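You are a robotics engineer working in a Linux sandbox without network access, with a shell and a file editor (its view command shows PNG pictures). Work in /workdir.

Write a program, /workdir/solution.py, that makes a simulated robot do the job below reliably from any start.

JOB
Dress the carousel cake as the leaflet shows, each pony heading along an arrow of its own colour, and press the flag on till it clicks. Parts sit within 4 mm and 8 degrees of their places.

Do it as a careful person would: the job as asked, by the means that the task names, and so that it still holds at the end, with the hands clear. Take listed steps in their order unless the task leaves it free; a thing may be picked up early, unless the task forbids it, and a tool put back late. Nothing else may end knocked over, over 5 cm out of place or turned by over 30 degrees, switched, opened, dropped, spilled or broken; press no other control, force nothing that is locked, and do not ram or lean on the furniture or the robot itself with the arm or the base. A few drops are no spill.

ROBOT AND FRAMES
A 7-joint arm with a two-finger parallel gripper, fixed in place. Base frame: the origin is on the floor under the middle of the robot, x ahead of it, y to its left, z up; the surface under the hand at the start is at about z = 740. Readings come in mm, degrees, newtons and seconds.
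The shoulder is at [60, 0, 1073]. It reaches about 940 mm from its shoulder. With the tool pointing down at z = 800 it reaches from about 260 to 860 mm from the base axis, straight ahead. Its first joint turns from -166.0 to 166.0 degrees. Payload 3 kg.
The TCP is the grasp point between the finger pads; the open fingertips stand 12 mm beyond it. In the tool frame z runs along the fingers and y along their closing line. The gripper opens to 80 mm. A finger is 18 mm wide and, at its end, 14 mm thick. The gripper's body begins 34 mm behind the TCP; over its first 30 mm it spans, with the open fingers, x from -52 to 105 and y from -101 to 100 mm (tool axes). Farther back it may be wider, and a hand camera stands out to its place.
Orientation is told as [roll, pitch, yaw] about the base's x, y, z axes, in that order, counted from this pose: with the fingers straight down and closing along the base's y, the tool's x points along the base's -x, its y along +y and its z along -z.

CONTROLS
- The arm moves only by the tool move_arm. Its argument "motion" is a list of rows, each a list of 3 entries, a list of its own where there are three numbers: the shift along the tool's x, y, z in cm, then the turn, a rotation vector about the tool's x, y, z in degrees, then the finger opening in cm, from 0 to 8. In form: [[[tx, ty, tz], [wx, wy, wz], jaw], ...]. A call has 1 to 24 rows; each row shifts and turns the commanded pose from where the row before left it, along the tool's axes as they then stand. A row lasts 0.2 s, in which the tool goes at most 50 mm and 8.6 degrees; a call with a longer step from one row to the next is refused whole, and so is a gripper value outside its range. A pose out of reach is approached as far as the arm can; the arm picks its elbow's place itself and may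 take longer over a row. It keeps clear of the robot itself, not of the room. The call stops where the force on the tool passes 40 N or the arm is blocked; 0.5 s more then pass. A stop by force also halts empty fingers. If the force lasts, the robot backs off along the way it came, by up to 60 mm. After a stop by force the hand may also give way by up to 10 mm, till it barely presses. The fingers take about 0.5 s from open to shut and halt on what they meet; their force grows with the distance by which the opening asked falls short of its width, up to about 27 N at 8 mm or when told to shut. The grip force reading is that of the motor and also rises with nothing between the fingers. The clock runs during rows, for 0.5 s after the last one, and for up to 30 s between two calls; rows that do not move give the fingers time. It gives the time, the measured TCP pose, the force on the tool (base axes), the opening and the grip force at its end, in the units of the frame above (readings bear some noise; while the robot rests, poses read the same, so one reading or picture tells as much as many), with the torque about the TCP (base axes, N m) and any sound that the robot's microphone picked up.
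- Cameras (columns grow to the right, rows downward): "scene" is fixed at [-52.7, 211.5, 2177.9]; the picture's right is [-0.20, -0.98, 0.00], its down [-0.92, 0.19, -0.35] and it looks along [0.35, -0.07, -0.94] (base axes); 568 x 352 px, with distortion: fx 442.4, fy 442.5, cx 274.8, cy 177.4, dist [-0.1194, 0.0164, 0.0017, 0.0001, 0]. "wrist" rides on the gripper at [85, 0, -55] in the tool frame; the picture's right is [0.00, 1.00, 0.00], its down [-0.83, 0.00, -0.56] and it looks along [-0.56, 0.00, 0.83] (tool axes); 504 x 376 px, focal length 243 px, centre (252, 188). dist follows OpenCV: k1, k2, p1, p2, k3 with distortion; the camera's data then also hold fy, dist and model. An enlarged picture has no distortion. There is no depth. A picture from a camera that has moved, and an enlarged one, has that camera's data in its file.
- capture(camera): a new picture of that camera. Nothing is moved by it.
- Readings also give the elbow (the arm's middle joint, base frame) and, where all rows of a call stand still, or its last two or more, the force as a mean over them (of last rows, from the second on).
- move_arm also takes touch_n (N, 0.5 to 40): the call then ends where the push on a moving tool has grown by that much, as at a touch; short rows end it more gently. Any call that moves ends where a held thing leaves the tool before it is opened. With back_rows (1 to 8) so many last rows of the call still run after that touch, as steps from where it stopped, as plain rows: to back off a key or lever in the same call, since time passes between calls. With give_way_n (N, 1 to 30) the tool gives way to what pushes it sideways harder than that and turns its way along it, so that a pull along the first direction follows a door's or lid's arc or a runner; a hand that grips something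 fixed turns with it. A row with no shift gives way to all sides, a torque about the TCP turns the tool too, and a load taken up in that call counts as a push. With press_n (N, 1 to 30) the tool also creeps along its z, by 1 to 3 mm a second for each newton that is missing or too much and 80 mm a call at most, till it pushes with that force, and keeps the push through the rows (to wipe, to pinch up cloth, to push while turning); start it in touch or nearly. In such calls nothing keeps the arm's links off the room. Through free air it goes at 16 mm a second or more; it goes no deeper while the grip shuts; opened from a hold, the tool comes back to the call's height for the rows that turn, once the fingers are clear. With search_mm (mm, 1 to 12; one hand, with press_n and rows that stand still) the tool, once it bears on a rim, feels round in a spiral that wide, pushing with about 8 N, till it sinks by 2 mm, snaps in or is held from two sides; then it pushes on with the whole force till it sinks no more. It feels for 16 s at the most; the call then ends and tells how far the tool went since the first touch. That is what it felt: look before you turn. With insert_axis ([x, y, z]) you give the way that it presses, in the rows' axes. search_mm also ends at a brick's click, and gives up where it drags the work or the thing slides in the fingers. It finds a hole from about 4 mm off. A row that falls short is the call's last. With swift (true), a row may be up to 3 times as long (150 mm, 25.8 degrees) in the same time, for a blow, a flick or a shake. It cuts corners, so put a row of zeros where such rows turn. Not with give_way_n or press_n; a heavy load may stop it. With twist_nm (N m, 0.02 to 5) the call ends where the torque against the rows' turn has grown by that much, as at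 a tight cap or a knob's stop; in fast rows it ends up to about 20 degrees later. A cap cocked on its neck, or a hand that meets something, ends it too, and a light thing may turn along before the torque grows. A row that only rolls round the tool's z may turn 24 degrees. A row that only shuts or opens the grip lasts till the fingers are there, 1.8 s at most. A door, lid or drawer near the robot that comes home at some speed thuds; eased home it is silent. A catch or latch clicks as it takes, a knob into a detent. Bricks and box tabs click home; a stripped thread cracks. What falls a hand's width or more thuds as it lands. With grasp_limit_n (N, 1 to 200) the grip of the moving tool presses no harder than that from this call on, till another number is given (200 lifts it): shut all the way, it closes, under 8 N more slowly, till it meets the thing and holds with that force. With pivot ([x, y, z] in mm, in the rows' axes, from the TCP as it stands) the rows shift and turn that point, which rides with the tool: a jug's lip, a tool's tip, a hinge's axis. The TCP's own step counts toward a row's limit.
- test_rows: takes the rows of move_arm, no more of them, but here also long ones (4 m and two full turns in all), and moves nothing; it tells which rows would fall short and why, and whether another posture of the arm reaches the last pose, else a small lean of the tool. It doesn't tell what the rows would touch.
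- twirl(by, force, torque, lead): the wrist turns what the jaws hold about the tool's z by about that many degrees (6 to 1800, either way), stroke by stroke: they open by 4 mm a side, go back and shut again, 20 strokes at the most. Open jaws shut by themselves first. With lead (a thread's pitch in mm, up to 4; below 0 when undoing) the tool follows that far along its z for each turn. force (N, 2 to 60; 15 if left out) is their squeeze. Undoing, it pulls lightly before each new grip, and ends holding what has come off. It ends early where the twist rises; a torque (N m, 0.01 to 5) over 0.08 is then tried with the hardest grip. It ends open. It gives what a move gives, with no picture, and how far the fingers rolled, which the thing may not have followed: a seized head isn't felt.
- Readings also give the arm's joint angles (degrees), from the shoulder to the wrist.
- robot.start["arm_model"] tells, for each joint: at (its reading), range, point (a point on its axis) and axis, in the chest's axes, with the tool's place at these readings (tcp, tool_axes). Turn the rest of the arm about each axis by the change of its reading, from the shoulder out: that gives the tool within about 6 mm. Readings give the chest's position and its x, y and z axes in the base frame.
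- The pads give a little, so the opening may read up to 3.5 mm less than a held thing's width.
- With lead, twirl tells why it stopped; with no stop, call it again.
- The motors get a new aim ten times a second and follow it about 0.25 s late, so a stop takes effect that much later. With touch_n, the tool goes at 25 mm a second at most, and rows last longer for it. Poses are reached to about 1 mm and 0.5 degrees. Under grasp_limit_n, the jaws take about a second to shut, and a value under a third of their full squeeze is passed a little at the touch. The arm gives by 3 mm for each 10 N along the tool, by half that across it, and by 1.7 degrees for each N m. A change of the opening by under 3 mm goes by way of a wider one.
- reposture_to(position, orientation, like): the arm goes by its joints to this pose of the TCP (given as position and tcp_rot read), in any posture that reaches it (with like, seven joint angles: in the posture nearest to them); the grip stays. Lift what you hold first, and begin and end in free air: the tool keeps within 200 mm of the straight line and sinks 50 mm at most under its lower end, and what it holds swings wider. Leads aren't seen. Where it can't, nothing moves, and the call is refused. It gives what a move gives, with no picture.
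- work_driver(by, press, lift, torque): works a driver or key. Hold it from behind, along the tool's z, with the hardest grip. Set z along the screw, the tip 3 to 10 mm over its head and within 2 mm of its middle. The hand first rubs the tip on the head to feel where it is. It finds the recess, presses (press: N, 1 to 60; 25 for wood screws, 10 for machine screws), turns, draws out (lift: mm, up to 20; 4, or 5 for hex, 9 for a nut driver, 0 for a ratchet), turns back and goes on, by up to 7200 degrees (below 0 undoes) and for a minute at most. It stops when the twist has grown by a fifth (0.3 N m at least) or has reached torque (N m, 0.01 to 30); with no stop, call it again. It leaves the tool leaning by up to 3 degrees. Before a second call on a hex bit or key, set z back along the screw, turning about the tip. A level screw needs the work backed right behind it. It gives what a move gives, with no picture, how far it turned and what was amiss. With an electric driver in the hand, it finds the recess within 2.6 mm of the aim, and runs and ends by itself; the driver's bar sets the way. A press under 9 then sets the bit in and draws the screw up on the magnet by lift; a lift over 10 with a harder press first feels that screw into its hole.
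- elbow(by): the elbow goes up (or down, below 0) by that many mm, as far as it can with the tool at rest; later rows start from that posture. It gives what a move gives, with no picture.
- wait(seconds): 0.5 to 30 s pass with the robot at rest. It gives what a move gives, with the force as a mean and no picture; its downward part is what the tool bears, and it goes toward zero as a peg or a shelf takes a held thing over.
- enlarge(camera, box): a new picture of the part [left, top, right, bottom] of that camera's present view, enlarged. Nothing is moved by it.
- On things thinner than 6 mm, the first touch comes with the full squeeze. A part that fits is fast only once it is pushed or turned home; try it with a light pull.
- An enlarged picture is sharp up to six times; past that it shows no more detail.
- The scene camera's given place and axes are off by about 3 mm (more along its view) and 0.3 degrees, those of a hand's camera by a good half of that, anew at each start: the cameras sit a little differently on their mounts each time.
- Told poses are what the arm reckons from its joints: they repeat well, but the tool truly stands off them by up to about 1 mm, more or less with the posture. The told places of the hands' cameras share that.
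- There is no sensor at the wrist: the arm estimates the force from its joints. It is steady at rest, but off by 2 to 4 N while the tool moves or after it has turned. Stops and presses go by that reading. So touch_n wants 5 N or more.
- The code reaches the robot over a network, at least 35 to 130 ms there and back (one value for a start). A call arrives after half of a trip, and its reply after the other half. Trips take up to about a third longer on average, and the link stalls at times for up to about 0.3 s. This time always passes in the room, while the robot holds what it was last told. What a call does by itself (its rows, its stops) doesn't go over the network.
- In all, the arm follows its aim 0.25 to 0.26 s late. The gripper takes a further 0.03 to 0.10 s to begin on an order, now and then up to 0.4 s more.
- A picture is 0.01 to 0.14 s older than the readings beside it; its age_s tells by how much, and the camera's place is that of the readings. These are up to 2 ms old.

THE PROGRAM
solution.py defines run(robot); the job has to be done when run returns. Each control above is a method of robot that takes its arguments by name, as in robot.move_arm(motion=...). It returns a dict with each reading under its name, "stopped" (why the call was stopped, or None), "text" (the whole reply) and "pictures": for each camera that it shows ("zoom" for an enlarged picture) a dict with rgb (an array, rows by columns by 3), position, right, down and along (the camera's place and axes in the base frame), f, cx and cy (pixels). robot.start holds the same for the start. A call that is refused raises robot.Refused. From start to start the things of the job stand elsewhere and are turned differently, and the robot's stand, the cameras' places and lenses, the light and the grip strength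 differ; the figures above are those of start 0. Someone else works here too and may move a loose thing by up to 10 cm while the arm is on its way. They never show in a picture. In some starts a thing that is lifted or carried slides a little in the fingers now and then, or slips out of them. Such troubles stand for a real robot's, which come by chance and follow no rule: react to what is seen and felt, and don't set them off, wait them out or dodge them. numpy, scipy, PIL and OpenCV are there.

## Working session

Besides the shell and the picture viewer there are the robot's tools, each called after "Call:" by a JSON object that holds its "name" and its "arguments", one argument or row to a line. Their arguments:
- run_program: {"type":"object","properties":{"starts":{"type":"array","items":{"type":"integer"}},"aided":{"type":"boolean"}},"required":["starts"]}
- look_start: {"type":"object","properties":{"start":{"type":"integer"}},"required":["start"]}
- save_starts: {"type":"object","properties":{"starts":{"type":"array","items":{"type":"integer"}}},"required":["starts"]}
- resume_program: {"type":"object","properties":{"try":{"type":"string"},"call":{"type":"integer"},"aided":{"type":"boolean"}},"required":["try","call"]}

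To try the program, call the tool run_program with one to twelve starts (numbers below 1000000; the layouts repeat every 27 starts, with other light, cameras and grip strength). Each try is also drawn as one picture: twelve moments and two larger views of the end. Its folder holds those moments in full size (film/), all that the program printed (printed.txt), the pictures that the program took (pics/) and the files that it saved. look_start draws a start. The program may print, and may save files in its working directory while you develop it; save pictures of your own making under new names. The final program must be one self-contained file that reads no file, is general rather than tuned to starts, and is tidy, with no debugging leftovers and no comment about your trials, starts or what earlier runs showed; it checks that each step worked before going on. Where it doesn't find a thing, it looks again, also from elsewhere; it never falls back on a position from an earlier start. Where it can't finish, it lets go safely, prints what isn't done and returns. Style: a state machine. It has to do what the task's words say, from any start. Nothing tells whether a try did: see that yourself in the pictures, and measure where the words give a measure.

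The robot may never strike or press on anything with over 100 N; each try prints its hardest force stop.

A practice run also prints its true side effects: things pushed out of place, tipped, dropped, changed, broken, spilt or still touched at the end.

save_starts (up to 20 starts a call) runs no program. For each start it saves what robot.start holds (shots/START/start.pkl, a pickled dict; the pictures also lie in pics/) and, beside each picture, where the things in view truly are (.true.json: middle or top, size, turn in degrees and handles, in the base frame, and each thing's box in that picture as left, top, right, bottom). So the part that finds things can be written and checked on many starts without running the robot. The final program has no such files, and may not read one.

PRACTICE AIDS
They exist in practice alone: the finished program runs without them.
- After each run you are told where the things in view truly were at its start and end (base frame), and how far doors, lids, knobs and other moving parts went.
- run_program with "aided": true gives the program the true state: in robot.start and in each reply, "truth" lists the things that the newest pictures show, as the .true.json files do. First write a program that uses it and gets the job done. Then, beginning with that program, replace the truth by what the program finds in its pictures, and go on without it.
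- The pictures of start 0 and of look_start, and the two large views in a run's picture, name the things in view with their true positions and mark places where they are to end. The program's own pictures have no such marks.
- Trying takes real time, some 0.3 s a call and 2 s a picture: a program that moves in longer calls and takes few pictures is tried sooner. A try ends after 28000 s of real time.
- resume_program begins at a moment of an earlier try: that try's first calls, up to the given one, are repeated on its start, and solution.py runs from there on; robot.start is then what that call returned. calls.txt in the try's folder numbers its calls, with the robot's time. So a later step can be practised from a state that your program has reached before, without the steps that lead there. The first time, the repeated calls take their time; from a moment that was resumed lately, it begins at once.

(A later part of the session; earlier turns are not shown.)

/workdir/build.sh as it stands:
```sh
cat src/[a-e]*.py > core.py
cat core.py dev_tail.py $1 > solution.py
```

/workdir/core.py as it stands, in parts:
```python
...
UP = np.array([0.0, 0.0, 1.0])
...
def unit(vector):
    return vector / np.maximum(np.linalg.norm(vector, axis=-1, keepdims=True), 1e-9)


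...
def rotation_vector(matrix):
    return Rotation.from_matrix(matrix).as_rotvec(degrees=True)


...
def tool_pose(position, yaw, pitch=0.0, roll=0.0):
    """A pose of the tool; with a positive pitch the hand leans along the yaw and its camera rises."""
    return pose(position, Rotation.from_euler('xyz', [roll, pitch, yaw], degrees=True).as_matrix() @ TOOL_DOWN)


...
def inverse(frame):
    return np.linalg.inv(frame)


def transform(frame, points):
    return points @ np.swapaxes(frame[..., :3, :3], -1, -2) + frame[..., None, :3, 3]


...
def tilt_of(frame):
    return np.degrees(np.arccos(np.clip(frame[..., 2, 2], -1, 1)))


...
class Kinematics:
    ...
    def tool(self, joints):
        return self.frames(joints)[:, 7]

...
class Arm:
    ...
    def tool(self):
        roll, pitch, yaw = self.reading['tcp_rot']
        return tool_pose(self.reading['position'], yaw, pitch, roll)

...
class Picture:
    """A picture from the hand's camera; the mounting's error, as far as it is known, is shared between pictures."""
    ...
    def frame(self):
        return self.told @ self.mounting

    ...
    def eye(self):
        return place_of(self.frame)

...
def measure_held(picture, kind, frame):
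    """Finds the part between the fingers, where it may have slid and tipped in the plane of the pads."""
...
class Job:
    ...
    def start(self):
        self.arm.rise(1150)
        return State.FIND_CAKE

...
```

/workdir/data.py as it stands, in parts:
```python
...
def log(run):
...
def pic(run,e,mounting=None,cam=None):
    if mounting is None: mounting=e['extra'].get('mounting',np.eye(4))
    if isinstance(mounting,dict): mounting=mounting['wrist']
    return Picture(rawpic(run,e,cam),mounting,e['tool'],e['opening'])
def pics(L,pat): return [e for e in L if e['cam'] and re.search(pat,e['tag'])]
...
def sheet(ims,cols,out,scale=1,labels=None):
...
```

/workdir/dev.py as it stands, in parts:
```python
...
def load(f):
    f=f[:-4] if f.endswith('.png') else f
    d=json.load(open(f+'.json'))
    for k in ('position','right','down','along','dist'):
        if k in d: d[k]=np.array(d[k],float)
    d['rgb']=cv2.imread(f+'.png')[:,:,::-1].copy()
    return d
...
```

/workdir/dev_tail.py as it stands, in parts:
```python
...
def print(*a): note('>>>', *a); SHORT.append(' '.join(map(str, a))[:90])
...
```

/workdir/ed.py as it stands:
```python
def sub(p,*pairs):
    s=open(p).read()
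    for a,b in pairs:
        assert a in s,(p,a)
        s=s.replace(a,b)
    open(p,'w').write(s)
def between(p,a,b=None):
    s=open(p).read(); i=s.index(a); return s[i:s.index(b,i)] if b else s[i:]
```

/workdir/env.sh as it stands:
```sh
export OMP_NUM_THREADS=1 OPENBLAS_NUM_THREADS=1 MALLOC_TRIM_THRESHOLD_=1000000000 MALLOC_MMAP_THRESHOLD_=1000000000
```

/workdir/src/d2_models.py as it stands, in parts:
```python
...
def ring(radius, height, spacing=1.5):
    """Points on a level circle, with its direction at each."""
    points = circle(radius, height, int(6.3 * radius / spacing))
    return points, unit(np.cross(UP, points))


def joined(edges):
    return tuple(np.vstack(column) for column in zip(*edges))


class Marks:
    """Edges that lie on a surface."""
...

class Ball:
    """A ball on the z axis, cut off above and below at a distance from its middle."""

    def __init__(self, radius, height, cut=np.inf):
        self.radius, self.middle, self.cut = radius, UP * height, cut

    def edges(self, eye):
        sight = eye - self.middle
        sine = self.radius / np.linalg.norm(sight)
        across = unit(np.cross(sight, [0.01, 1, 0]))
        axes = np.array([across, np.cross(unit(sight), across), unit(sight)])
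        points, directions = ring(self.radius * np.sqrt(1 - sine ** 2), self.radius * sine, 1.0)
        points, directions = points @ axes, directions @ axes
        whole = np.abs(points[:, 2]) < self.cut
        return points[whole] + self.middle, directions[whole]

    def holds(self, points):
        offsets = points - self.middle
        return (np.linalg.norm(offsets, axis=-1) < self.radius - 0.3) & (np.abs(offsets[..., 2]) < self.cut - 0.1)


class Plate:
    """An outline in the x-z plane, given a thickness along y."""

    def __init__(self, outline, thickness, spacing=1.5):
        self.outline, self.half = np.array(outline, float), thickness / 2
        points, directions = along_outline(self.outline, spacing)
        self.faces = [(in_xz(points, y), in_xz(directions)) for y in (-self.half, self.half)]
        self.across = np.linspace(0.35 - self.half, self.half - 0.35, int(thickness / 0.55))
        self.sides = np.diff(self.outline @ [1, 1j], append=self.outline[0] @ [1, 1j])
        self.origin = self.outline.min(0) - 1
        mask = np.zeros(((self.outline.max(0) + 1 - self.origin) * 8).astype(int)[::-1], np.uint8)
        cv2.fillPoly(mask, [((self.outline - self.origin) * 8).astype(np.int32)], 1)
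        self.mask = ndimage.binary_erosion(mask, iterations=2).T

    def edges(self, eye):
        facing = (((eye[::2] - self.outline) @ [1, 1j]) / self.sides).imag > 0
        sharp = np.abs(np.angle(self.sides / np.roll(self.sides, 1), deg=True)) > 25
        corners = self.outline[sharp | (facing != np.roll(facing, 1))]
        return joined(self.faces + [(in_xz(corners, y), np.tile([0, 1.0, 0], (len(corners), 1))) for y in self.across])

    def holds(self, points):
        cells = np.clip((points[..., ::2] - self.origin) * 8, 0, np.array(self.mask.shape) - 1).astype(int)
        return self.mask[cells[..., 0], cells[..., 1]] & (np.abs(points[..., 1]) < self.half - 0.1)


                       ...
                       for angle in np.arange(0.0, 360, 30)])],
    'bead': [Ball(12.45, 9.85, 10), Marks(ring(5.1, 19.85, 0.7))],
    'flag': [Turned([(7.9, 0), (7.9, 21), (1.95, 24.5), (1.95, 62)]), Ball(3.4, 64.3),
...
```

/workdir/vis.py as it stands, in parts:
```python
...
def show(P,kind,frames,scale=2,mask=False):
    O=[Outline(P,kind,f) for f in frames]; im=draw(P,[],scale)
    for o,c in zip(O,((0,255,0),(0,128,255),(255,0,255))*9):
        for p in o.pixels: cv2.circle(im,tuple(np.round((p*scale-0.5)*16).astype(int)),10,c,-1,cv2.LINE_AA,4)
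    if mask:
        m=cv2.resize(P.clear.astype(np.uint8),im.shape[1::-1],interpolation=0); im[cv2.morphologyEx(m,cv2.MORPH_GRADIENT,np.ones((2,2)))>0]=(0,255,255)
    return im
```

```bash
cd /workdir; . ./env.sh; sed -n 30,135p runs/028_start141/calls.txt | awk '{printf "%s:%s:%s ", $1,$2,substr($4,1,3)} END{print ""}'; ls runs/028_start141/pics | head -70 | tr '\n' ' '; grep -v "pic$" runs/029_start141/out.txt | cut -c1-150 | sed -n 1,45p
```

```text
30:31.7:rep 31:31.9:cap 32:31.9:enl 33:33.9:rep 34:34.0:cap 35:34.1:enl 36:65.3:mov 37:66.7:rep 38:68.3:rep 39:68.4:cap 40:69.6:mov 41:69.7:enl 42:71.7:mov 43:73.2:mov 44:74.8:mov 45:79.5:mov 46:81.2:rep 47:82.9:rep 48:83.0:cap 49:84.5:mov 50:84.6:enl 51:86.6:mov 52:87.8:mov 53:89.0:mov 54:90.2:mov 55:91.6:mov 56:91.7:enl 57:97.0:rep 58:98.8:rep 59:100.7:rep 60:102.0:rep 61:103.3:rep 62:104.1:mov 63:104.2:enl 64:108.7:mov 65:110.2:rep 66:111.7:rep 67:113.6:rep 68:115.4:rep 69:117.6:rep 70:118.6:mov 71:118.7:enl 72:123.1:mov 73:124.1:mov 74:127.4:mov 75:128.8:mov 76:130.0:mov 77:130.8:mov 78:130.9:enl 79:135.4:mov 80:136.4:mov 81:139.8:mov 82:140.8:mov 83:142.5:mov 84:143.3:mov 85:143.4:enl 86:148.1:mov 87:149.1:mov 88:152.5:mov 89:153.4:mov 90:155.0:mov 91:156.3:mov 92:156.4:enl 93:158.0:mov 94:162.7:mov 95:163.5:rep 96:163.6:cap 97:165.1:mov 98:165.2:enl 99:167.4:mov 100:168.8:mov 101:170.4:mov 102:175.2:mov 103:177.4:rep 104:179.5:rep 105:181.6:rep 106:181.7:cap 107:183.5:mov 108:183.6:enl 109:185.6:mov 110:186.8:mov 111:188.0:mov 112:189.2:mov 113:190.6:mov 114:190.7:enl 115:194.5:rep 116:195.3:mov 117:195.4:enl 118:199.1:mov 119:200.1:mov 120:203.1:mov 121:204.7:mov 122:205.9:mov 123:206.0:enl 124:207.1:mov 125:210.4:mov 126:211.9:rep 127:213.2:rep 128:216.0:rep 129:218.7:rep 130:221.4:rep 131:221.5:cap 132:223.1:mov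 133:223.2:enl 134:225.3:mov 135:226.6:mov 
000_scene.json 000_scene.png 000_wrist.json 000_wrist.png 001_wrist.json 001_wrist.png 006_wrist.json 006_wrist.png 007_zoom.json 007_zoom.png 011_zoom.json 011_zoom.png 012_wrist.json 012_wrist.png 015_zoom.json 015_zoom.png 016_wrist.json 016_wrist.png 020_zoom.json 020_zoom.png 021_wrist.json 021_wrist.png 025_wrist.json 025_wrist.png 026_zoom.json 026_zoom.png 028_wrist.json 028_wrist.png 029_zoom.json 029_zoom.png 031_wrist.json 031_wrist.png 032_zoom.json 032_zoom.png 036_wrist.json 036_wrist.png 037_zoom.json 037_zoom.png 040_wrist.json 040_wrist.png 041_zoom.json 041_zoom.png 046_wrist.json 046_wrist.png 048_zoom.json 048_zoom.png 057_wrist.json 057_wrist.png 059_zoom.json 059_zoom.png 067_zoom.json 067_zoom.png 076_zoom.json 076_zoom.png 086_zoom.json 086_zoom.png 095_zoom.json 095_zoom.png 103_zoom.json 103_zoom.png 112_zoom.json 112_zoom.png 116_wrist.json 116_wrist.png 119_zoom.json 119_zoom.png 128_wrist.json 128_wrist.png 130_zoom.json 130_zoom.png :START n1 t0.0
:FIND_CAKE n2 t1.3
:CALIBRATE n6 t4.4
   mounting [ 0.1  0.8 -3.8] cake [464.7 225.2 751.7] -0.1
:SURVEY n18 t17.4
   lost [] 130s
:CHOOSE n35 t33.6
== bead cost 15.0 [367.  84. 752.] -> [351. -61. 752.] tilt 30 15s
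bead:APPROACH n36 t65.0
     measure_standing bead support 0.55 moved [ 0.5 -0.  -0.1] tilt 0.0 yaw 0.0
     measure_standing bead support 0.85 moved [-0.2 -0.1 -0.1] tilt 0.0 yaw 0.0
bead:GRASP n41 t69.2
bead:LIFT n44 t73.9
     measure_held bead support 0.75 moved [-0.9  0.4  1.2] tilt 1.5 yaw -0.0
bead:CARRY n47 t76.5
bead:AIM n48 t83.1
     measure_held bead support 0.75 moved [-1.1 -0.3  1.7] tilt 1.0 yaw 0.0
   seat moved [0. 0. 0.] goal moved [ 0.7  0.4 -2.1] 1.2
bead:INSERT n50 t83.8
  [51] move t90.0 [350.9, -60.6, 809.3] [-0.2, 28.7, 0.0] F[-0.8, 0.0, -0.2] op22.4 
  [52] move t91.0 [351.3, -60.9, 800.9] [-0.2, 28.7, 0.0] F[-1.1, -1.1, 0.1] op22.4 
  [53] move t94.0 [351.2, -59.6, 767.2] [-0.1, 28.8, 0.1] F[-0.2, 2.0, 4.1] op22.4 
bead:RELEASE n53 t94.0
bead:VERIFY n55 t97.3
     measure_standing bead support 0.86 moved [-0.4  0.7  0.1] tilt 0.0 yaw -0.0
bead:CHOOSE n57 t98.7
== pole cost 0.4 [552.  43. 752.] -> [465. 225. 804.] tilt 0 5s
pole:APPROACH n58 t103.5
     measure_standing flag support 0.58 moved [-1.   0.1 -0. ] tilt 0.0 yaw 1.3
     measure_standing pole support 0.63 moved [0.1 0.2 0.2] tilt 0.0 yaw 0.0
pole:GRASP n63 t109.1
pole:LIFT n66 t113.7
     measure_held pole support 0.61 moved [  0.2   0.2 -24.6] tilt 0.0 yaw -0.0
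>>> LIFT, pole: the part has slid too far to be carried
pole:RECOVER n69 t116.3
pole:PUT_BACK n69 t116.3
pole:CARRY n69 t116.3
pole:AIM n70 t120.2
     measure_held pole support 0.68 moved [-0.8  0.3 -0.3] tilt 0.1 yaw 0.0
   seat moved [  87.1 -182.   -51.8] goal moved [ 0.1  0.1 25.4] 0.2
pole:INSERT n72 t121.0
  [73] move t125.1 [552.2, 43.3, 1013.3] [0.1, -0.1, 89.8] F[-1.1, 0.4, 0.0] op6.8 
  [74] move t126.2 [552.8, 43.0, 1003.8] [0.1, -0.1, 89.8] F[-0.6, 0.4, -0.3] op6.8 
  [75] move t129.0 [553.6, 43.2, 974.6] [0.2, -0.1, 89.8] F[-0.5, 0.5, 4.3] op6.8 
pole:RELEASE n75 t129.0
```

```bash
cd /workdir; . ./env.sh; cat > /tmp/p.py <<'E'
from data import *
r='runs/028_start141/pics/'
fs=['046_wrist','048_zoom','057_wrist','059_zoom','067_zoom','076_zoom','086_zoom','095_zoom','103_zoom','112_zoom','116_wrist','119_zoom']+[os.path.basename(f)[:-4] for f in sorted(glob.glob(r+'1[23]*.png'))][:4]
for f in fs:
    d=json.load(open(r+f+'.json')); print(f,np.round(d['position']),np.round(d['along'],2),np.round(d['right'],2))
sheet([cv2.imread(r+f+'.png')[:,:,::-1] for f in fs],4,'pics/s.png',0.65,fs)
E
python /tmp/p.py
```

```text
046_wrist [355. 129. 977.] [ 0.02 -0.07 -1.  ] [ 0.97  0.26 -0.  ]
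048_zoom [354. 129. 902.] [ 0.02 -0.07 -1.  ] [ 0.97  0.26 -0.  ]
057_wrist [398. 117. 976.] [-0.05 -0.05 -1.  ] [ 0.71 -0.71 -0.  ]
059_zoom [398. 116. 902.] [-0.05 -0.05 -1.  ] [ 0.71 -0.71 -0.  ]
067_zoom [399. 117. 977.] [-0.05 -0.05 -1.  ] [ 0.71 -0.71 -0.  ]
076_zoom [304. -60. 923.] [ 0.07  0.   -1.  ] [0. 1. 0.]
086_zoom [400. 119. 919.] [-0.05 -0.05 -1.  ] [ 0.71 -0.71  0.  ]
095_zoom [401. 119. 920.] [-0.05 -0.05 -1.  ] [ 0.71 -0.7   0.  ]
103_zoom [401. 119. 919.] [-0.05 -0.05 -1.  ] [ 0.71 -0.7   0.  ]
112_zoom [401. 118. 901.] [-0.05 -0.05 -1.  ] [ 0.71 -0.7   0.  ]
116_wrist [398. 117. 977.] [-0.05 -0.05 -1.  ] [ 0.7  -0.71  0.  ]
119_zoom [399. 117. 902.] [-0.05 -0.05 -1.  ] [ 0.7  -0.71  0.  ]
128_wrist [391.  -9. 917.] [-0.19  0.73 -0.65] [-0.97 -0.26 -0.  ]
130_zoom [390.  -9. 842.] [-0.19  0.73 -0.65] [-0.97 -0.25 -0.  ]
137_zoom [391.  -9. 918.] [-0.19  0.73 -0.65] [-0.97 -0.25 -0.  ]
```

View /workdir/pics/s.png

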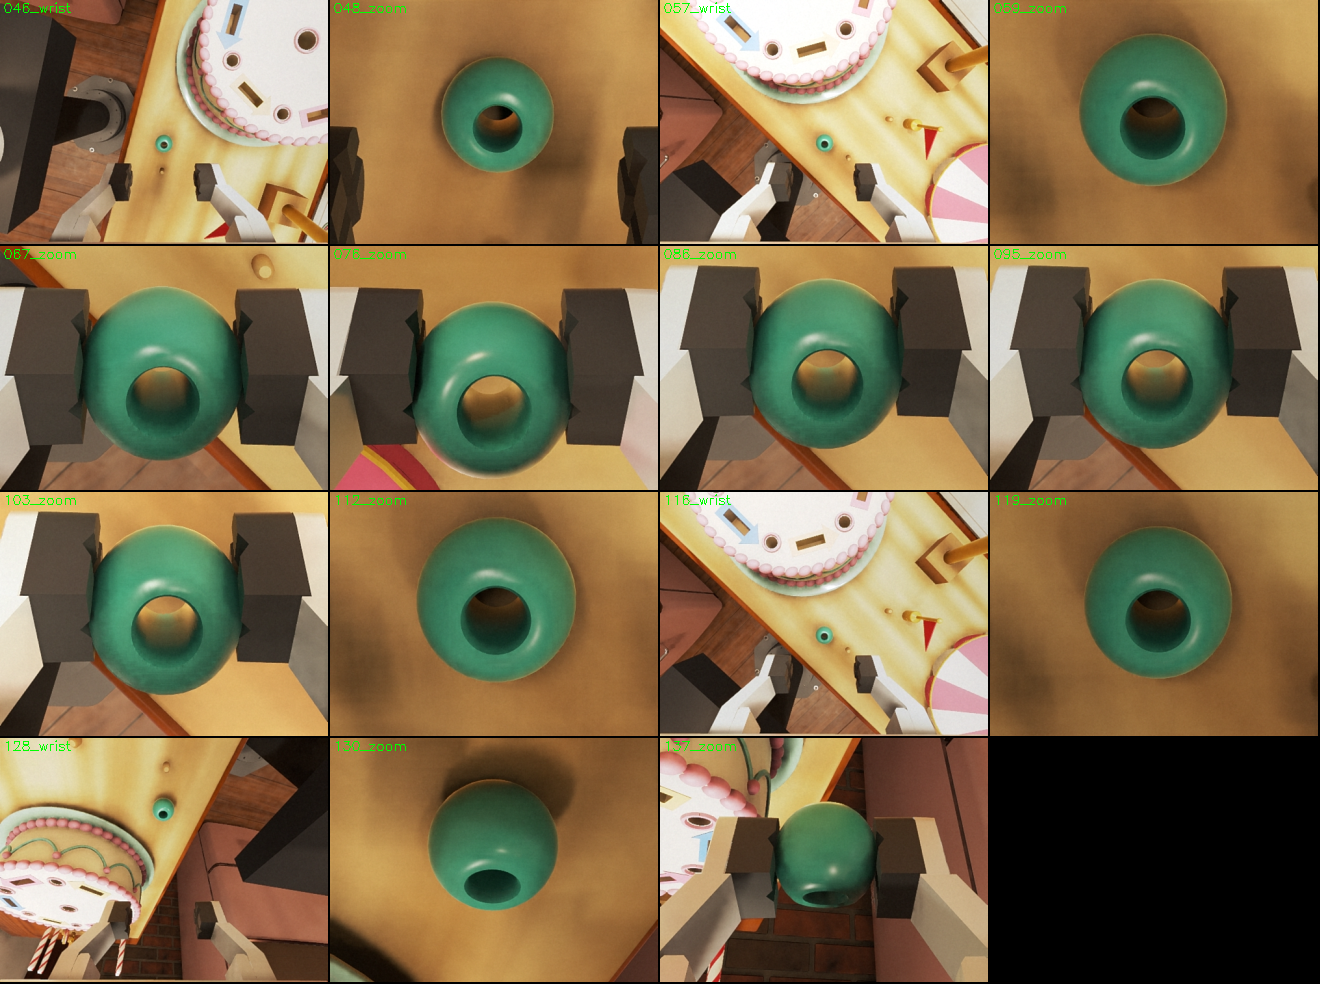

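```bash
cd /workdir; cat > solution.py <<'E'
def run(robot):
    print(robot.start['text'][:900])
    r = robot.capture(camera='scene')
    r = robot.enlarge(camera='scene', box=[170, 100, 400, 243])
    r = robot.capture(camera='wrist')
E
```

```text
(no output)
```

Call:
{"name": "resume_program", "arguments": {
  "try": "028_start141",
  "call": 43
}}

```text
start 141: the program ran to its end; ended at 74 s after 3 calls; force stops 1, the hardest at 40 N; side effects: none; picture: runs/030_start141/film.png
truly, at the start (base frame, mm): iced cake middle [465.0, 225.0, 791.0], turned -90.0 degrees; pink pony biscuit middle [380.0, 610.0, 782.0], turned -90.0 degrees; blue pony biscuit middle [460.0, 523.0, 782.0], turned -90.0 degrees; yellow pony biscuit middle [540.0, 610.0, 782.0], turned 90.0 degrees; pink pony biscuit middle [540.0, 523.0, 782.0], turned 90.0 degrees; blue pony biscuit middle [460.0, 610.0, 782.0], turned -90.0 degrees; yellow pony biscuit middle [380.0, 523.0, 782.0], turned -90.0 degrees; candy stick middle [380.0, 450.0, 819.0], turned -90.0 degrees; candy stick middle [460.0, 450.0, 819.0], turned -90.0 degrees; candy stick middle [540.0, 450.0, 819.0], turned -90.0 degrees; candy stick middle [380.0, 395.0, 819.0], turned -90.0 degrees; candy stick middle [460.0, 395.0, 819.0], turned -90.0 degrees; candy stick middle [540.0, 395.0, 819.0], turned -90.0 degrees; centre pole middle [552.0, 43.0, 863.0], turned -90.0 degrees; striped canopy middle [475.0, -151.0, 788.0], turned -5.0 degrees; wooden bead middle [367.0, 84.0, 762.0], turned 177.0 degrees
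truly, at the end (base frame, mm): iced cake middle [465.0, 225.0, 791.0], turned -90.0 degrees; pink pony biscuit middle [380.0, 610.0, 782.0], turned -90.0 degrees; blue pony biscuit middle [460.0, 523.0, 782.0], turned -90.0 degrees; pink pony biscuit middle [540.0, 523.0, 782.0], turned 90.0 degrees; blue pony biscuit middle [460.0, 610.0, 782.0], turned -90.0 degrees; yellow pony biscuit middle [380.0, 523.0, 782.0], turned -90.0 degrees; candy stick middle [380.0, 450.0, 819.0], turned -90.0 degrees; candy stick middle [460.0, 450.0, 819.0], turned -90.0 degrees; candy stick middle [540.0, 450.0, 819.0], turned -90.0 degrees; candy stick middle [380.0, 395.0, 819.0], turned -90.0 degrees; candy stick middle [460.0, 395.0, 819.0], turned -90.0 degrees; candy stick middle [540.0, 395.0, 819.0], turned -90.0 degrees; centre pole middle [552.0, 43.0, 863.0], turned -90.0 degrees; striped canopy middle [475.0, -151.0, 788.0], turned -5.0 degrees; wooden bead middle [367.0, 84.0, 762.0], turned 177.0 degrees; pennant flag middle [460.0, 7.0, 786.0], turned -140.0 degrees
t: 73.2
position: [366.3, 84.3, 767.5]
tcp_rot: [-0.2, 30.1, -74.9]
wrist_force: [0.0, -1.0, 0.3]
ft_torque: [0.12, 0.1, -0.03]
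opening: 42.0
finger_force: 0.0
joint angles: [9.2, 14.7, 0.2, 157.2, 70.8, 31.8, 15.7]
elbow: [218.2, 26.1, 1358.0]
joints allow a turn about the tool's z of: [100.0, -230.0]
chest position: [0.1, -0.1, 1073.1]
chest axes: [[1.0, 0.0, 0.0], [0.0, 1.0, 0.0], [0.0, 0.0, 1.0]]
stops so far: 1, the hardest at 40 N
stopped in row 3: the force on the tool passed its limit at 40 N (the readings are from after the stop); the commanded pose is now the measured one
```

```bash
cd /workdir; . ./env.sh; tail -82 runs/028_start150/calls.txt | awk '{printf "%s:%s:%s ", $1,$2,substr($4,1,3)} END{print ""}'; cat > /tmp/p.py <<'E'
from data import *
r='runs/028_start150/pics/'
fs=[os.path.basename(f)[:-4] for f in sorted(glob.glob(r+'*.png'))][-16:-4]
for f in fs:
    d=json.load(open(r+f+'.json')); print(f,np.round(d['position'],1),np.round(d['along'],2),np.round(d['right'],2))
sheet([cv2.imread(r+f+'.png')[:,:,::-1] for f in fs],4,'pics/s.png',0.65,fs)
E
python /tmp/p.py
```

```text
386:637.3:mov 387:637.4:enl 388:639.0:mov 389:641.3:mov 390:643.6:rep 391:645.9:rep 392:646.8:mov 393:646.9:enl 394:648.1:mov 395:649.8:rep 396:651.2:rep 397:652.9:rep 398:654.2:rep 399:655.5:rep 400:655.6:cap 401:656.8:mov 402:656.8:enl 403:658.9:mov 404:660.0:mov 405:661.2:mov 406:662.3:mov 407:663.7:mov 408:663.7:enl 409:668.8:rep 410:670.1:rep 411:671.6:rep 412:673.0:rep 413:674.5:rep 414:675.9:mov 415:676.0:enl 416:680.6:mov 417:681.5:mov 418:683.1:mov 419:683.8:mov 420:684.8:mov 421:685.6:mov 422:685.6:enl 423:690.3:mov 424:691.2:mov 425:693.4:mov 426:696.0:mov 427:697.1:mov 428:697.9:mov 429:698.0:enl 430:702.4:mov 431:703.3:mov 432:706.3:mov 433:707.2:mov 434:709.2:mov 435:710.4:mov 436:710.5:enl 437:711.6:mov 438:715.3:mov 439:717.5:rep 440:718.5:mov 441:718.5:enl 442:719.7:mov 443:721.0:rep 444:722.3:rep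 445:722.4:cap 446:723.7:mov 447:723.8:enl 448:726.0:mov 449:727.1:mov 450:728.3:mov 451:729.6:mov 452:731.0:mov 453:731.0:enl 454:749.7:rep 455:751.0:rep 456:752.5:mov 457:752.5:enl 458:771.3:mov 459:772.2:mov 460:774.0:mov 461:775.8:mov 462:776.9:mov 463:777.0:enl 464:778.4:mov 465:780.5:rep 466:782.5:rep 467:783.8:mov 
425_zoom [ 216.5  393.7 1143.2] [ 0.4   0.4  -0.83] [-0.7   0.71  0.  ]
431_zoom [ 216.9  392.7 1093.5] [ 0.4   0.4  -0.83] [-0.7   0.71  0.  ]
438_zoom [ 370.1  427.7 1083.1] [-0.73  0.2  -0.65] [-0.26 -0.97  0.  ]
445_wrist [456.4 286.1 917.5] [-0.53  0.54 -0.65] [-0.71 -0.7  -0.  ]
447_zoom [456.1 286.6 842.8] [-0.53  0.54 -0.65] [-0.71 -0.7  -0.  ]
453_zoom [455.2 286.2 917.8] [-0.53  0.54 -0.65] [-0.71 -0.7  -0.  ]
460_zoom [ 377.8  430.1 1061.7] [-0.94  0.21 -0.28] [-0.22 -0.98 -0.  ]
468_zoom [ 377.5  429.4 1060.7] [-0.94  0.21 -0.28] [-0.22 -0.98 -0.  ]
475_zoom [ 376.7  436.8 1036.7] [-0.99  0.15 -0.06] [-0.15 -0.99 -0.  ]
482_zoom [ 376.8  437.1 1013.6] [-0.99  0.15 -0.06] [-0.15 -0.99 -0.  ]
488_zoom [ 337.   392.2 1130.9] [-0.4   0.4  -0.83] [-0.71 -0.71  0.  ]
492_wrist [392.  142.  965.6] [-0.19  0.53 -0.82] [-0.94 -0.33  0.  ]
```

View /workdir/pics/s.png

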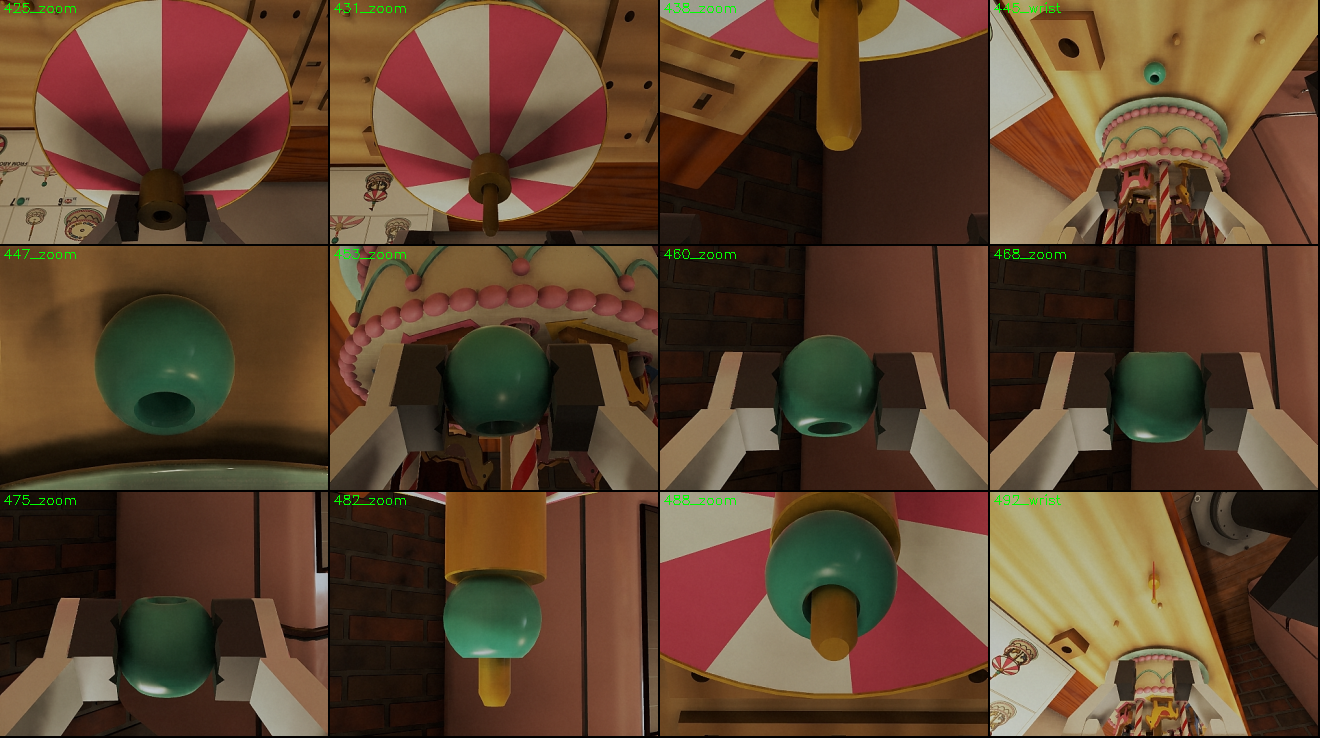

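```bash
cd /workdir; . ./env.sh; cat > tb.py <<'E'
from vis import *
import sys
# bead in-hand measure on logged pictures, and on the unlogged 028 ones
def mount(r): return log(r)[-1]['extra']['mounting']
cases=[]
for r in sorted(glob.glob('runs/02[569]_*')):
    L=log(r)
    for e in pics(L,'^bead:(LIFT|AIM)'):
        if e['call']=='enlarge': P=pic(r,e); cases.append((r[5:]+':'+str(e['n']),P,P.tool@e['extra']['held']))
r='runs/029_start150'; L=log(r); e=pics(L,'^bead:LIFT')[0]; P0=pic(r,e); on=inverse(P0.tool)@P0.told
print('029 tool',np.round(tilt_of(P0.tool)), e['opening'])
def raw(r,f,M,held):
    d=json.load(open(f'{r}/pics/{f}_zoom.json')); d['rgb']=cv2.imread(f'{r}/pics/{f}_zoom.png')[:,:,::-1].copy()
    P=Picture(d,M,np.eye(4),22.4); P.tool=P.told@inverse(on); return (r[5:]+':'+f,P,P.tool@held)
H=inverse(tool_pose((0,0,16),0,-15))
special=[raw('runs/028_start150',f,P0.mounting,H) for f in ('453','460','468','475')]
H=inverse(tool_pose((0,0,16),0,30)); M=mount('runs/029_start141')
special+=[raw('runs/028_start141',f,M,H) for f in ('067','076','086','095','103')]
ims=[];labs=[]
for name,P,fr in (special if len(sys.argv)>1 else cases):
    s=measure_held(P,'bead',fr); d=inverse(fr)@s.frame
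    c=(transform(s.frame,UP[None]*10)-transform(fr,UP[None]*10))[0]@P.tool[:3,:3]
    print(name,'pitch',round(180-tilt_of(P.tool)),f'{s.support:.2f} centre',np.round(c,1),'turn',np.round(rotation_vector(s.frame[:3,:3]@fr[:3,:3].T)@P.tool[:3,:3],1))
    ims.append(show(P,'bead',[s.frame],1)); labs.append(name)
if len(sys.argv)>1: sheet(ims,3,'pics/s.png',0.85,labs)
E
sh build.sh; python tb.py s
```

```text
029 tool 165.0 23.7
028_start150:453 pitch 15 0.81 centre [-0.2  0.3 -0.7] turn [ 0.1 21.6 -0. ]
028_start150:460 pitch 40 0.89 centre [-0.3  0.3 -0.7] turn [ 0.2 19.5 -0. ]
028_start150:468 pitch 39 0.61 centre [-4.5  0.3  0.1] turn [-0.  19.4 -0. ]
028_start150:475 pitch 52 0.66 centre [-4.5  0.3 -0.4] turn [-0.  20.8  0. ]
028_start141:067 pitch 30 0.76 centre [ 1.4 -0.5 -2.3] turn [0.7 0.2 0.5]
028_start141:076 pitch 30 0.66 centre [-0.1 -0.4 -4. ] turn [ 0.7 -5.5  0.4]
028_start141:086 pitch 30 0.67 centre [-0.5 -0.5 -3.9] turn [ 0.6 -6.6  0.3]
028_start141:095 pitch 30 0.71 centre [-0.5 -0.5 -3.9] turn [ 0.8 -6.7  0.4]
028_start141:103 pitch 30 0.71 centre [-0.4 -0.5 -4. ] turn [ 0.7 -6.7  0.3]
```

```bash
cd /workdir; . ./env.sh; python tb.py > /tmp/before.txt; cat > /tmp/e.py <<'E'
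from ed import *
old=between('src/d2_models.py','class Ball:','class Plate:')
new='''class Ball:
    """A ball on the z axis, cut off above and below at a distance from its middle."""

    def __init__(self, radius, height, cut=np.inf):
        self.radius, self.middle, self.cut = radius, UP * height, cut
        self.rims = [ring(np.sqrt(radius ** 2 - cut ** 2), side * cut, 0.7) for side in (-1, 1) if cut < radius]

    def edges(self, eye):
        sight = eye - self.middle
        sine = self.radius / np.linalg.norm(sight)
        across = unit(np.cross(sight, [0.01, 1, 0]))
        axes = np.array([across, np.cross(unit(sight), across), unit(sight)])
        points, directions = (rows @ axes for rows in ring(self.radius * np.sqrt(1 - sine ** 2), self.radius * sine, 1))
        whole = np.abs(points[:, 2]) < self.cut
        edges = [(points[whole] + self.middle, directions[whole])]
        for points, directions in self.rims:
            flat_faces_eye, ball_faces_eye = (points * (sight - points))[:, 2] > 0, points @ sight > self.radius ** 2
            outermost = flat_faces_eye != ball_faces_eye
            edges.append((points[outermost] + self.middle, directions[outermost]))
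        return joined(edges)

    def holds(self, points):
        offsets = points - self.middle
        return (np.linalg.norm(offsets, axis=-1) < self.radius - 0.3) & (np.abs(offsets[..., 2]) < self.cut - 0.1)


'''
sub('src/d2_models.py',(old,new),("Marks(ring(5.1, 19.85, 0.7))]","Marks(ring(5.1, -0.15, 0.7), ring(5.1, 19.85, 0.7))]"))
E
python /tmp/e.py; sh build.sh; python tb.py s; python tb.py > /tmp/after.txt; paste <(cut -c1-80 /tmp/before.txt) <(sed 's/.*pitch//' /tmp/after.txt) | sed 's/_start//; s/centre//g; s/turn//g; s/  */ /g'
```

```text
029 tool 165.0 23.7
028_start150:453 pitch 15 0.73 centre [ 0.1  0.3 -1. ] turn [ 0.2  0.  -0.1]
028_start150:460 pitch 40 0.88 centre [ 0.   0.4 -0.8] turn [ 1.2  0.  -0.4]
028_start150:468 pitch 39 0.81 centre [-3.9  0.2 -0.3] turn [ 0.2 24.4 -0.1]
028_start150:475 pitch 52 0.57 centre [-4.6  0.5  0.1] turn [-0.1 28.5  0.1]
028_start141:067 pitch 30 0.76 centre [ 1.4 -0.5 -2.3] turn [0.7 0.2 0.5]
028_start141:076 pitch 30 0.66 centre [-0.1 -0.4 -4. ] turn [ 0.7 -5.5  0.4]
028_start141:086 pitch 30 0.67 centre [-0.5 -0.5 -3.9] turn [ 0.6 -6.6  0.3]
028_start141:095 pitch 30 0.71 centre [-0.5 -0.5 -3.9] turn [ 0.8 -6.7  0.4]
028_start141:103 pitch 30 0.71 centre [-0.4 -0.5 -4. ] turn [ 0.7 -6.7  0.3]
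029 tool 165.0 23.7	029 tool 165.0 23.7
02534:379 pitch 30 0.73 [ 0.9 0.7 -0.6] [0.1 0. 0.1]	 30 0.73 [ 0.9 0.7 -0.6] [0.1 0. 0.1]
02534:383 pitch 30 0.81 [ 0.8 0.8 -1. ] [0.1 0. 0.1]	 30 0.81 [ 0.8 0.8 -1. ] [0.1 0. 0.1]
02535:1577 pitch 15 0.81 [ 0.1 1.3 -1. ] [-0.2 1.3 -0.1]	 15 0.81 [ 0.1 1.3 -1. ] [-0.2 1.3 -0.1]
02535:1581 pitch 15 0.84 [ 0.7 1. -1.4] [-0.1 1.4 -0. ]	 15 0.84 [ 0.7 1. -1.4] [-0.1 1.4 -0. ]
02536:419 pitch 0 0.84 [-0.7 -0.1 -0.2] [-0.3 -0. 0. ]	 0 0.85 [-0.7 -0.1 -0.2] [-0.3 -0. 0. ]
02536:424 pitch 0 0.84 [-0. 0.3 -0.4] [-0.3 -0. -0. ]	 0 0.79 [-0.7 0.3 0. ] [-0.2 -0. 0. ]
02538:378 pitch 0 0.59 [ 0.2 -0.1 -1.3] [ 0.2 -0. -0. ]	 0 0.65 [ 0.2 -0.1 -1.3] [ 0.2 -0. -0. ]
02538:382 pitch 0 0.75 [-0.2 -0.6 -1.3] [ 0.2 -0. -0. ]	 0 0.76 [-0.1 -0.6 -1.4] [ 0.2 -0. -0. ]
02539:412 pitch 0 0.82 [ 0.7 0.6 -1.5] [ 0.6 0. -0. ]	 0 0.81 [ 0.3 0.6 -1.3] [0.3 0. 0. ]
02539:415 pitch 0 0.75 [ 0.5 0.4 -0.8] [ 0.2 -0. -0. ]	 0 0.77 [ 0.6 0.4 -0.9] [ 0.3 -0. -0. ]
02540:408 pitch 0 0.76 [ 0.9 0.3 -1.2] [-0.3 -0. 0. ]	 0 0.79 [ 0.9 0.3 -1.2] [-0.3 -0. 0. ]
02540:414 pitch 0 0.77 [ 0.8 0.7 -0.9] [-0.2 0. -0. ]	 0 0.79 [ 0.8 0.7 -1. ] [-0.2 0. -0. ]
02541:51 pitch 0 0.58 [-0.8 -0.3 -1.3] [0.2 0. 0. ]	 0 0.62 [-1. -0.3 -1.2] [0.1 0. 0. ]
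02541:59 pitch 0 0.65 [-0.6 -0.3 -1.2] [ 0.2 -0. -0. ]	 0 0.69 [-0.6 -0.3 -1.1] [ 0.2 -0. -0. ]
02541:409 pitch 0 0.79 [-0.7 -0.7 -0.9] [-0.6 -1.1 -0. ]	 0 0.81 [-0.6 -0.7 -0.9] [-0.8 -1. -0. ]
02541:412 pitch 0 0.76 [ 0.3 0.1 -1.2] [-0.4 -0.7 0. ]	 0 0.78 [ 0.3 0.1 -1.2] [-0.4 -0.9 0. ]
02557:428 pitch 15 0.77 [ 0.5 -0.7 -1.2] [-0.3 0. 0.1]	 15 0.78 [ 0.5 -0.7 -1.2] [-0.3 0. 0.1]
02557:433 pitch 15 0.77 [-0.2 -0.5 -1.5] [-0.2 0. 0.1]	 15 0.81 [-0.2 -0.5 -1.4] [-0.2 0. 0.1]
02572:457 pitch 15 0.75 [ 0.5 -0.1 -1. ] [-0.3 -0. -0.1]	 15 0.75 [ 0.5 -0.1 -1. ] [-0.3 -0. -0.1]
02572:462 pitch 15 0.80 [ 0.6 0.2 -1. ] [-0.7 -0.3 -0.2]	 15 0.80 [ 0.6 0.2 -1. ] [-0.7 -0.3 -0.2]
02573:72 pitch 0 0.81 [-0.5 1.3 -1.2] [ 0.3 -0. -0. ]	 0 0.78 [-0.5 1.3 -1.2] [ 0.3 -0. -0. ]
02573:76 pitch 0 0.82 [ 0.2 0.4 -0.9] [0.3 0. 0. ]	 0 0.84 [ 0.2 0.4 -0.9] [0.3 0. 0. ]
02573:459 pitch 0 0.69 [ 0.2 -0.5 -0.1] [ 0.1 -0. -0. ]	 0 0.72 [ 0.2 -0.5 -0. ] [ 0.1 -0. -0. ]
02573:463 pitch 0 0.73 [-1.2 -0.2 0.8] [ 0.1 -0. -0. ]	 0 0.76 [-1.1 -0.2 0.8] [ 0.1 -0. -0. ]
02579:426 pitch 45 0.73 [ 0.9 -0. -0.5] [-0.5 0.6 -0.5]	 45 0.73 [ 0.9 -0. -0.5] [-0.5 0.6 -0.5]
02579:430 pitch 45 0.85 [ 1.1 -0.1 -1.1] [-0.9 0. -0.7]	 45 0.85 [ 1.1 -0.1 -1.1] [-0.9 0. -0.7]
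026112:56 pitch 15 0.83 [-1.2 0.8 0.1] [-0.1 -0. 0. ]	 15 0.84 [-1.2 0.8 0.1] [-0.1 -0. 0. ]
026112:61 pitch 15 0.81 [-0.4 0.3 0.1] [ 0.1 0. -0. ]	 15 0.82 [-0.6 0.3 0.2] [ 0. 0. -0.]
026112:454 pitch 0 0.78 [-0.1 0.5 -1.2] [0.3 0. 0. ]	 0 0.81 [-0. 0.5 -1.3] [0.3 0. 0. ]
026112:458 pitch 0 0.77 [-0.4 0.6 -1.2] [0.2 0. 0. ]	 0 0.81 [-0.2 0.6 -1.2] [0.3 0. 0. ]
026113:476 pitch 15 0.72 [-0.4 -0.6 -0.5] [ 0.6 1.9 -0.3]	 15 0.79 [-0.5 -0.6 -0.4] [ 0.8 1.8 -0.3]
026113:480 pitch 15 0.63 [-1.4 -0.4 0.3] [-0. 0. 0.]	 15 0.76 [-0.9 -0.4 -0.1] [ 0.2 1.6 -0. ]
026114:60 pitch 30 0.72 [-1.4 0. 0.2] [ 0.1 -0. 0. ]	 30 0.72 [-1.4 0. 0.2] [ 0.1 -0. 0. ]
026114:63 pitch 30 0.71 [-1.4 0.1 0.4] [-0.1 0. -0. ]	 30 0.71 [-1.4 0.1 0.4] [-0.1 0. -0. ]
026114:465 pitch 15 0.81 [-0.2 0.2 0.5] [-0.1 0. -0. ]	 15 0.81 [-0.2 0.2 0.5] [-0.1 0. -0. ]
026114:470 pitch 15 0.74 [-0.4 0.2 0.5] [-0. 0. -0.]	 15 0.74 [-0.4 0.2 0.5] [-0. 0. -0.]
026116:413 pitch 15 0.76 [-1.5 -0.3 -0.2] [-0.2 0. 0. ]	 15 0.72 [-1.2 -0.3 -0.3] [-0.2 0. 0. ]
026116:417 pitch 15 0.70 [-1.6 -0.7 -0.3] [-0.1 0. 0. ]	 15 0.77 [-0.6 -0.7 -0.9] [-0.2 0. 0. ]
026117:445 pitch 0 0.82 [-0.9 0.1 0. ] [-0.1 -0. 0. ]	 0 0.83 [-0.9 0.1 -0. ] [-0.1 -0. 0. ]
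026117:448 pitch 0 0.84 [ 0.3 -0.1 -0.6] [ 0. -0. -0.]	 0 0.85 [-0.2 -0.1 -0.3] [ 0. -0. 0.]
026123:444 pitch 15 0.77 [-0.4 -0.5 -0.9] [ 0. -0. -0.]	 15 0.80 [ 0.1 -0.4 -1.2] [-0.1 -0. 0. ]
026123:451 pitch 15 0.80 [-0.5 -0.1 -1.1] [-0.2 -0. 0.1]	 15 0.86 [-0.2 -0.1 -1.3] [-0.2 -0. 0.1]
026124:412 pitch 15 0.70 [-1.6 0.5 0.9] [ 0. -0. -0.]	 15 0.75 [-1.7 0.5 0.9] [ 0. -0. -0.]
026124:416 pitch 15 0.73 [-0.8 0.5 0.3] [ 0. -0. -0.]	 15 0.74 [-0.9 0.5 0.3] [ 0. -0. -0.]
026125:430 pitch 15 0.67 [-0.9 -0.8 -0.3] [-0.2 0. 0.1]	 15 0.72 [-0.6 -0.8 -0.5] [-0.1 0. 0. ]
026125:434 pitch 15 0.66 [-1.5 -0.4 -0.3] [-0.2 0. 0. ]	 15 0.73 [-1.8 -0.4 -0.1] [-0.4 0. 0.1]
026130:413 pitch 0 0.85 [-0.3 0. -0.8] [-0.1 -0. -0. ]	 0 0.86 [-0.3 0. -0.8] [-0.1 0. -0. ]
026130:418 pitch 0 0.84 [-1.1 -0.5 -0.2] [-0.2 -0. 0. ]	 0 0.86 [-1. -0.5 -0.2] [-0.2 -0. 0. ]
026131:442 pitch 0 0.78 [ 0.3 0.7 -1.4] [-0.1 0. -0. ]	 0 0.80 [ 0.3 0.7 -1.4] [-0.1 -0. -0. ]
026131:447 pitch 0 0.72 [-0.9 0.5 -0.4] [-0.1 -0. 0. ]	 0 0.76 [-0.9 0.5 -0.4] [-0.1 -0. 0. ]
026132:484 pitch 0 0.81 [-0. -0.2 -0.9] [-0.2 -0. 0. ]	 0 0.83 [-0. -0.2 -0.9] [-0.3 -0. 0. ]
026132:489 pitch 0 0.72 [ 0.4 0. -1.1] [-0.1 0. -0. ]	 0 0.75 [ 0.3 0. -1. ] [-0.1 0. -0. ]
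026134:497 pitch 15 0.75 [ 0.1 -0.2 0.3] [-0.2 -1.8 0.1]	 15 0.74 [-0.2 -0.2 0.5] [-0.4 -1.7 0.1]
026134:502 pitch 15 0.80 [ 0.6 -0. -0.3] [-0.2 -1.4 0.1]	 15 0.85 [ 0.8 -0. -0.5] [-0.1 -1.3 -0. ]
029141:47 pitch 30 0.75 [ 0.9 -0.8 -0.8] [-0.1 1.5 -0.1]	 30 0.75 [ 0.9 -0.8 -0.8] [-0.1 1.5 -0.1]
029141:50 pitch 30 0.75 [ 1.7 -0.4 -1. ] [-0.3 0.9 -0.2]	 30 0.75 [ 1.7 -0.4 -1. ] [-0.3 0.9 -0.2]
029150:410 pitch 15 0.81 [-0.5 0.3 -0.4] [-0.1 -0. 0. ]	 15 0.83 [-0.4 0.3 -0.5] [-0.1 -0.1 0. ]
029150:417 pitch 15 0.86 [-0.2 -0.1 -0.6] [-0.3 -0. 0.1]	 15 0.89 [-0. -0.1 -0.7] [-0.2 -0. 0.1]
```

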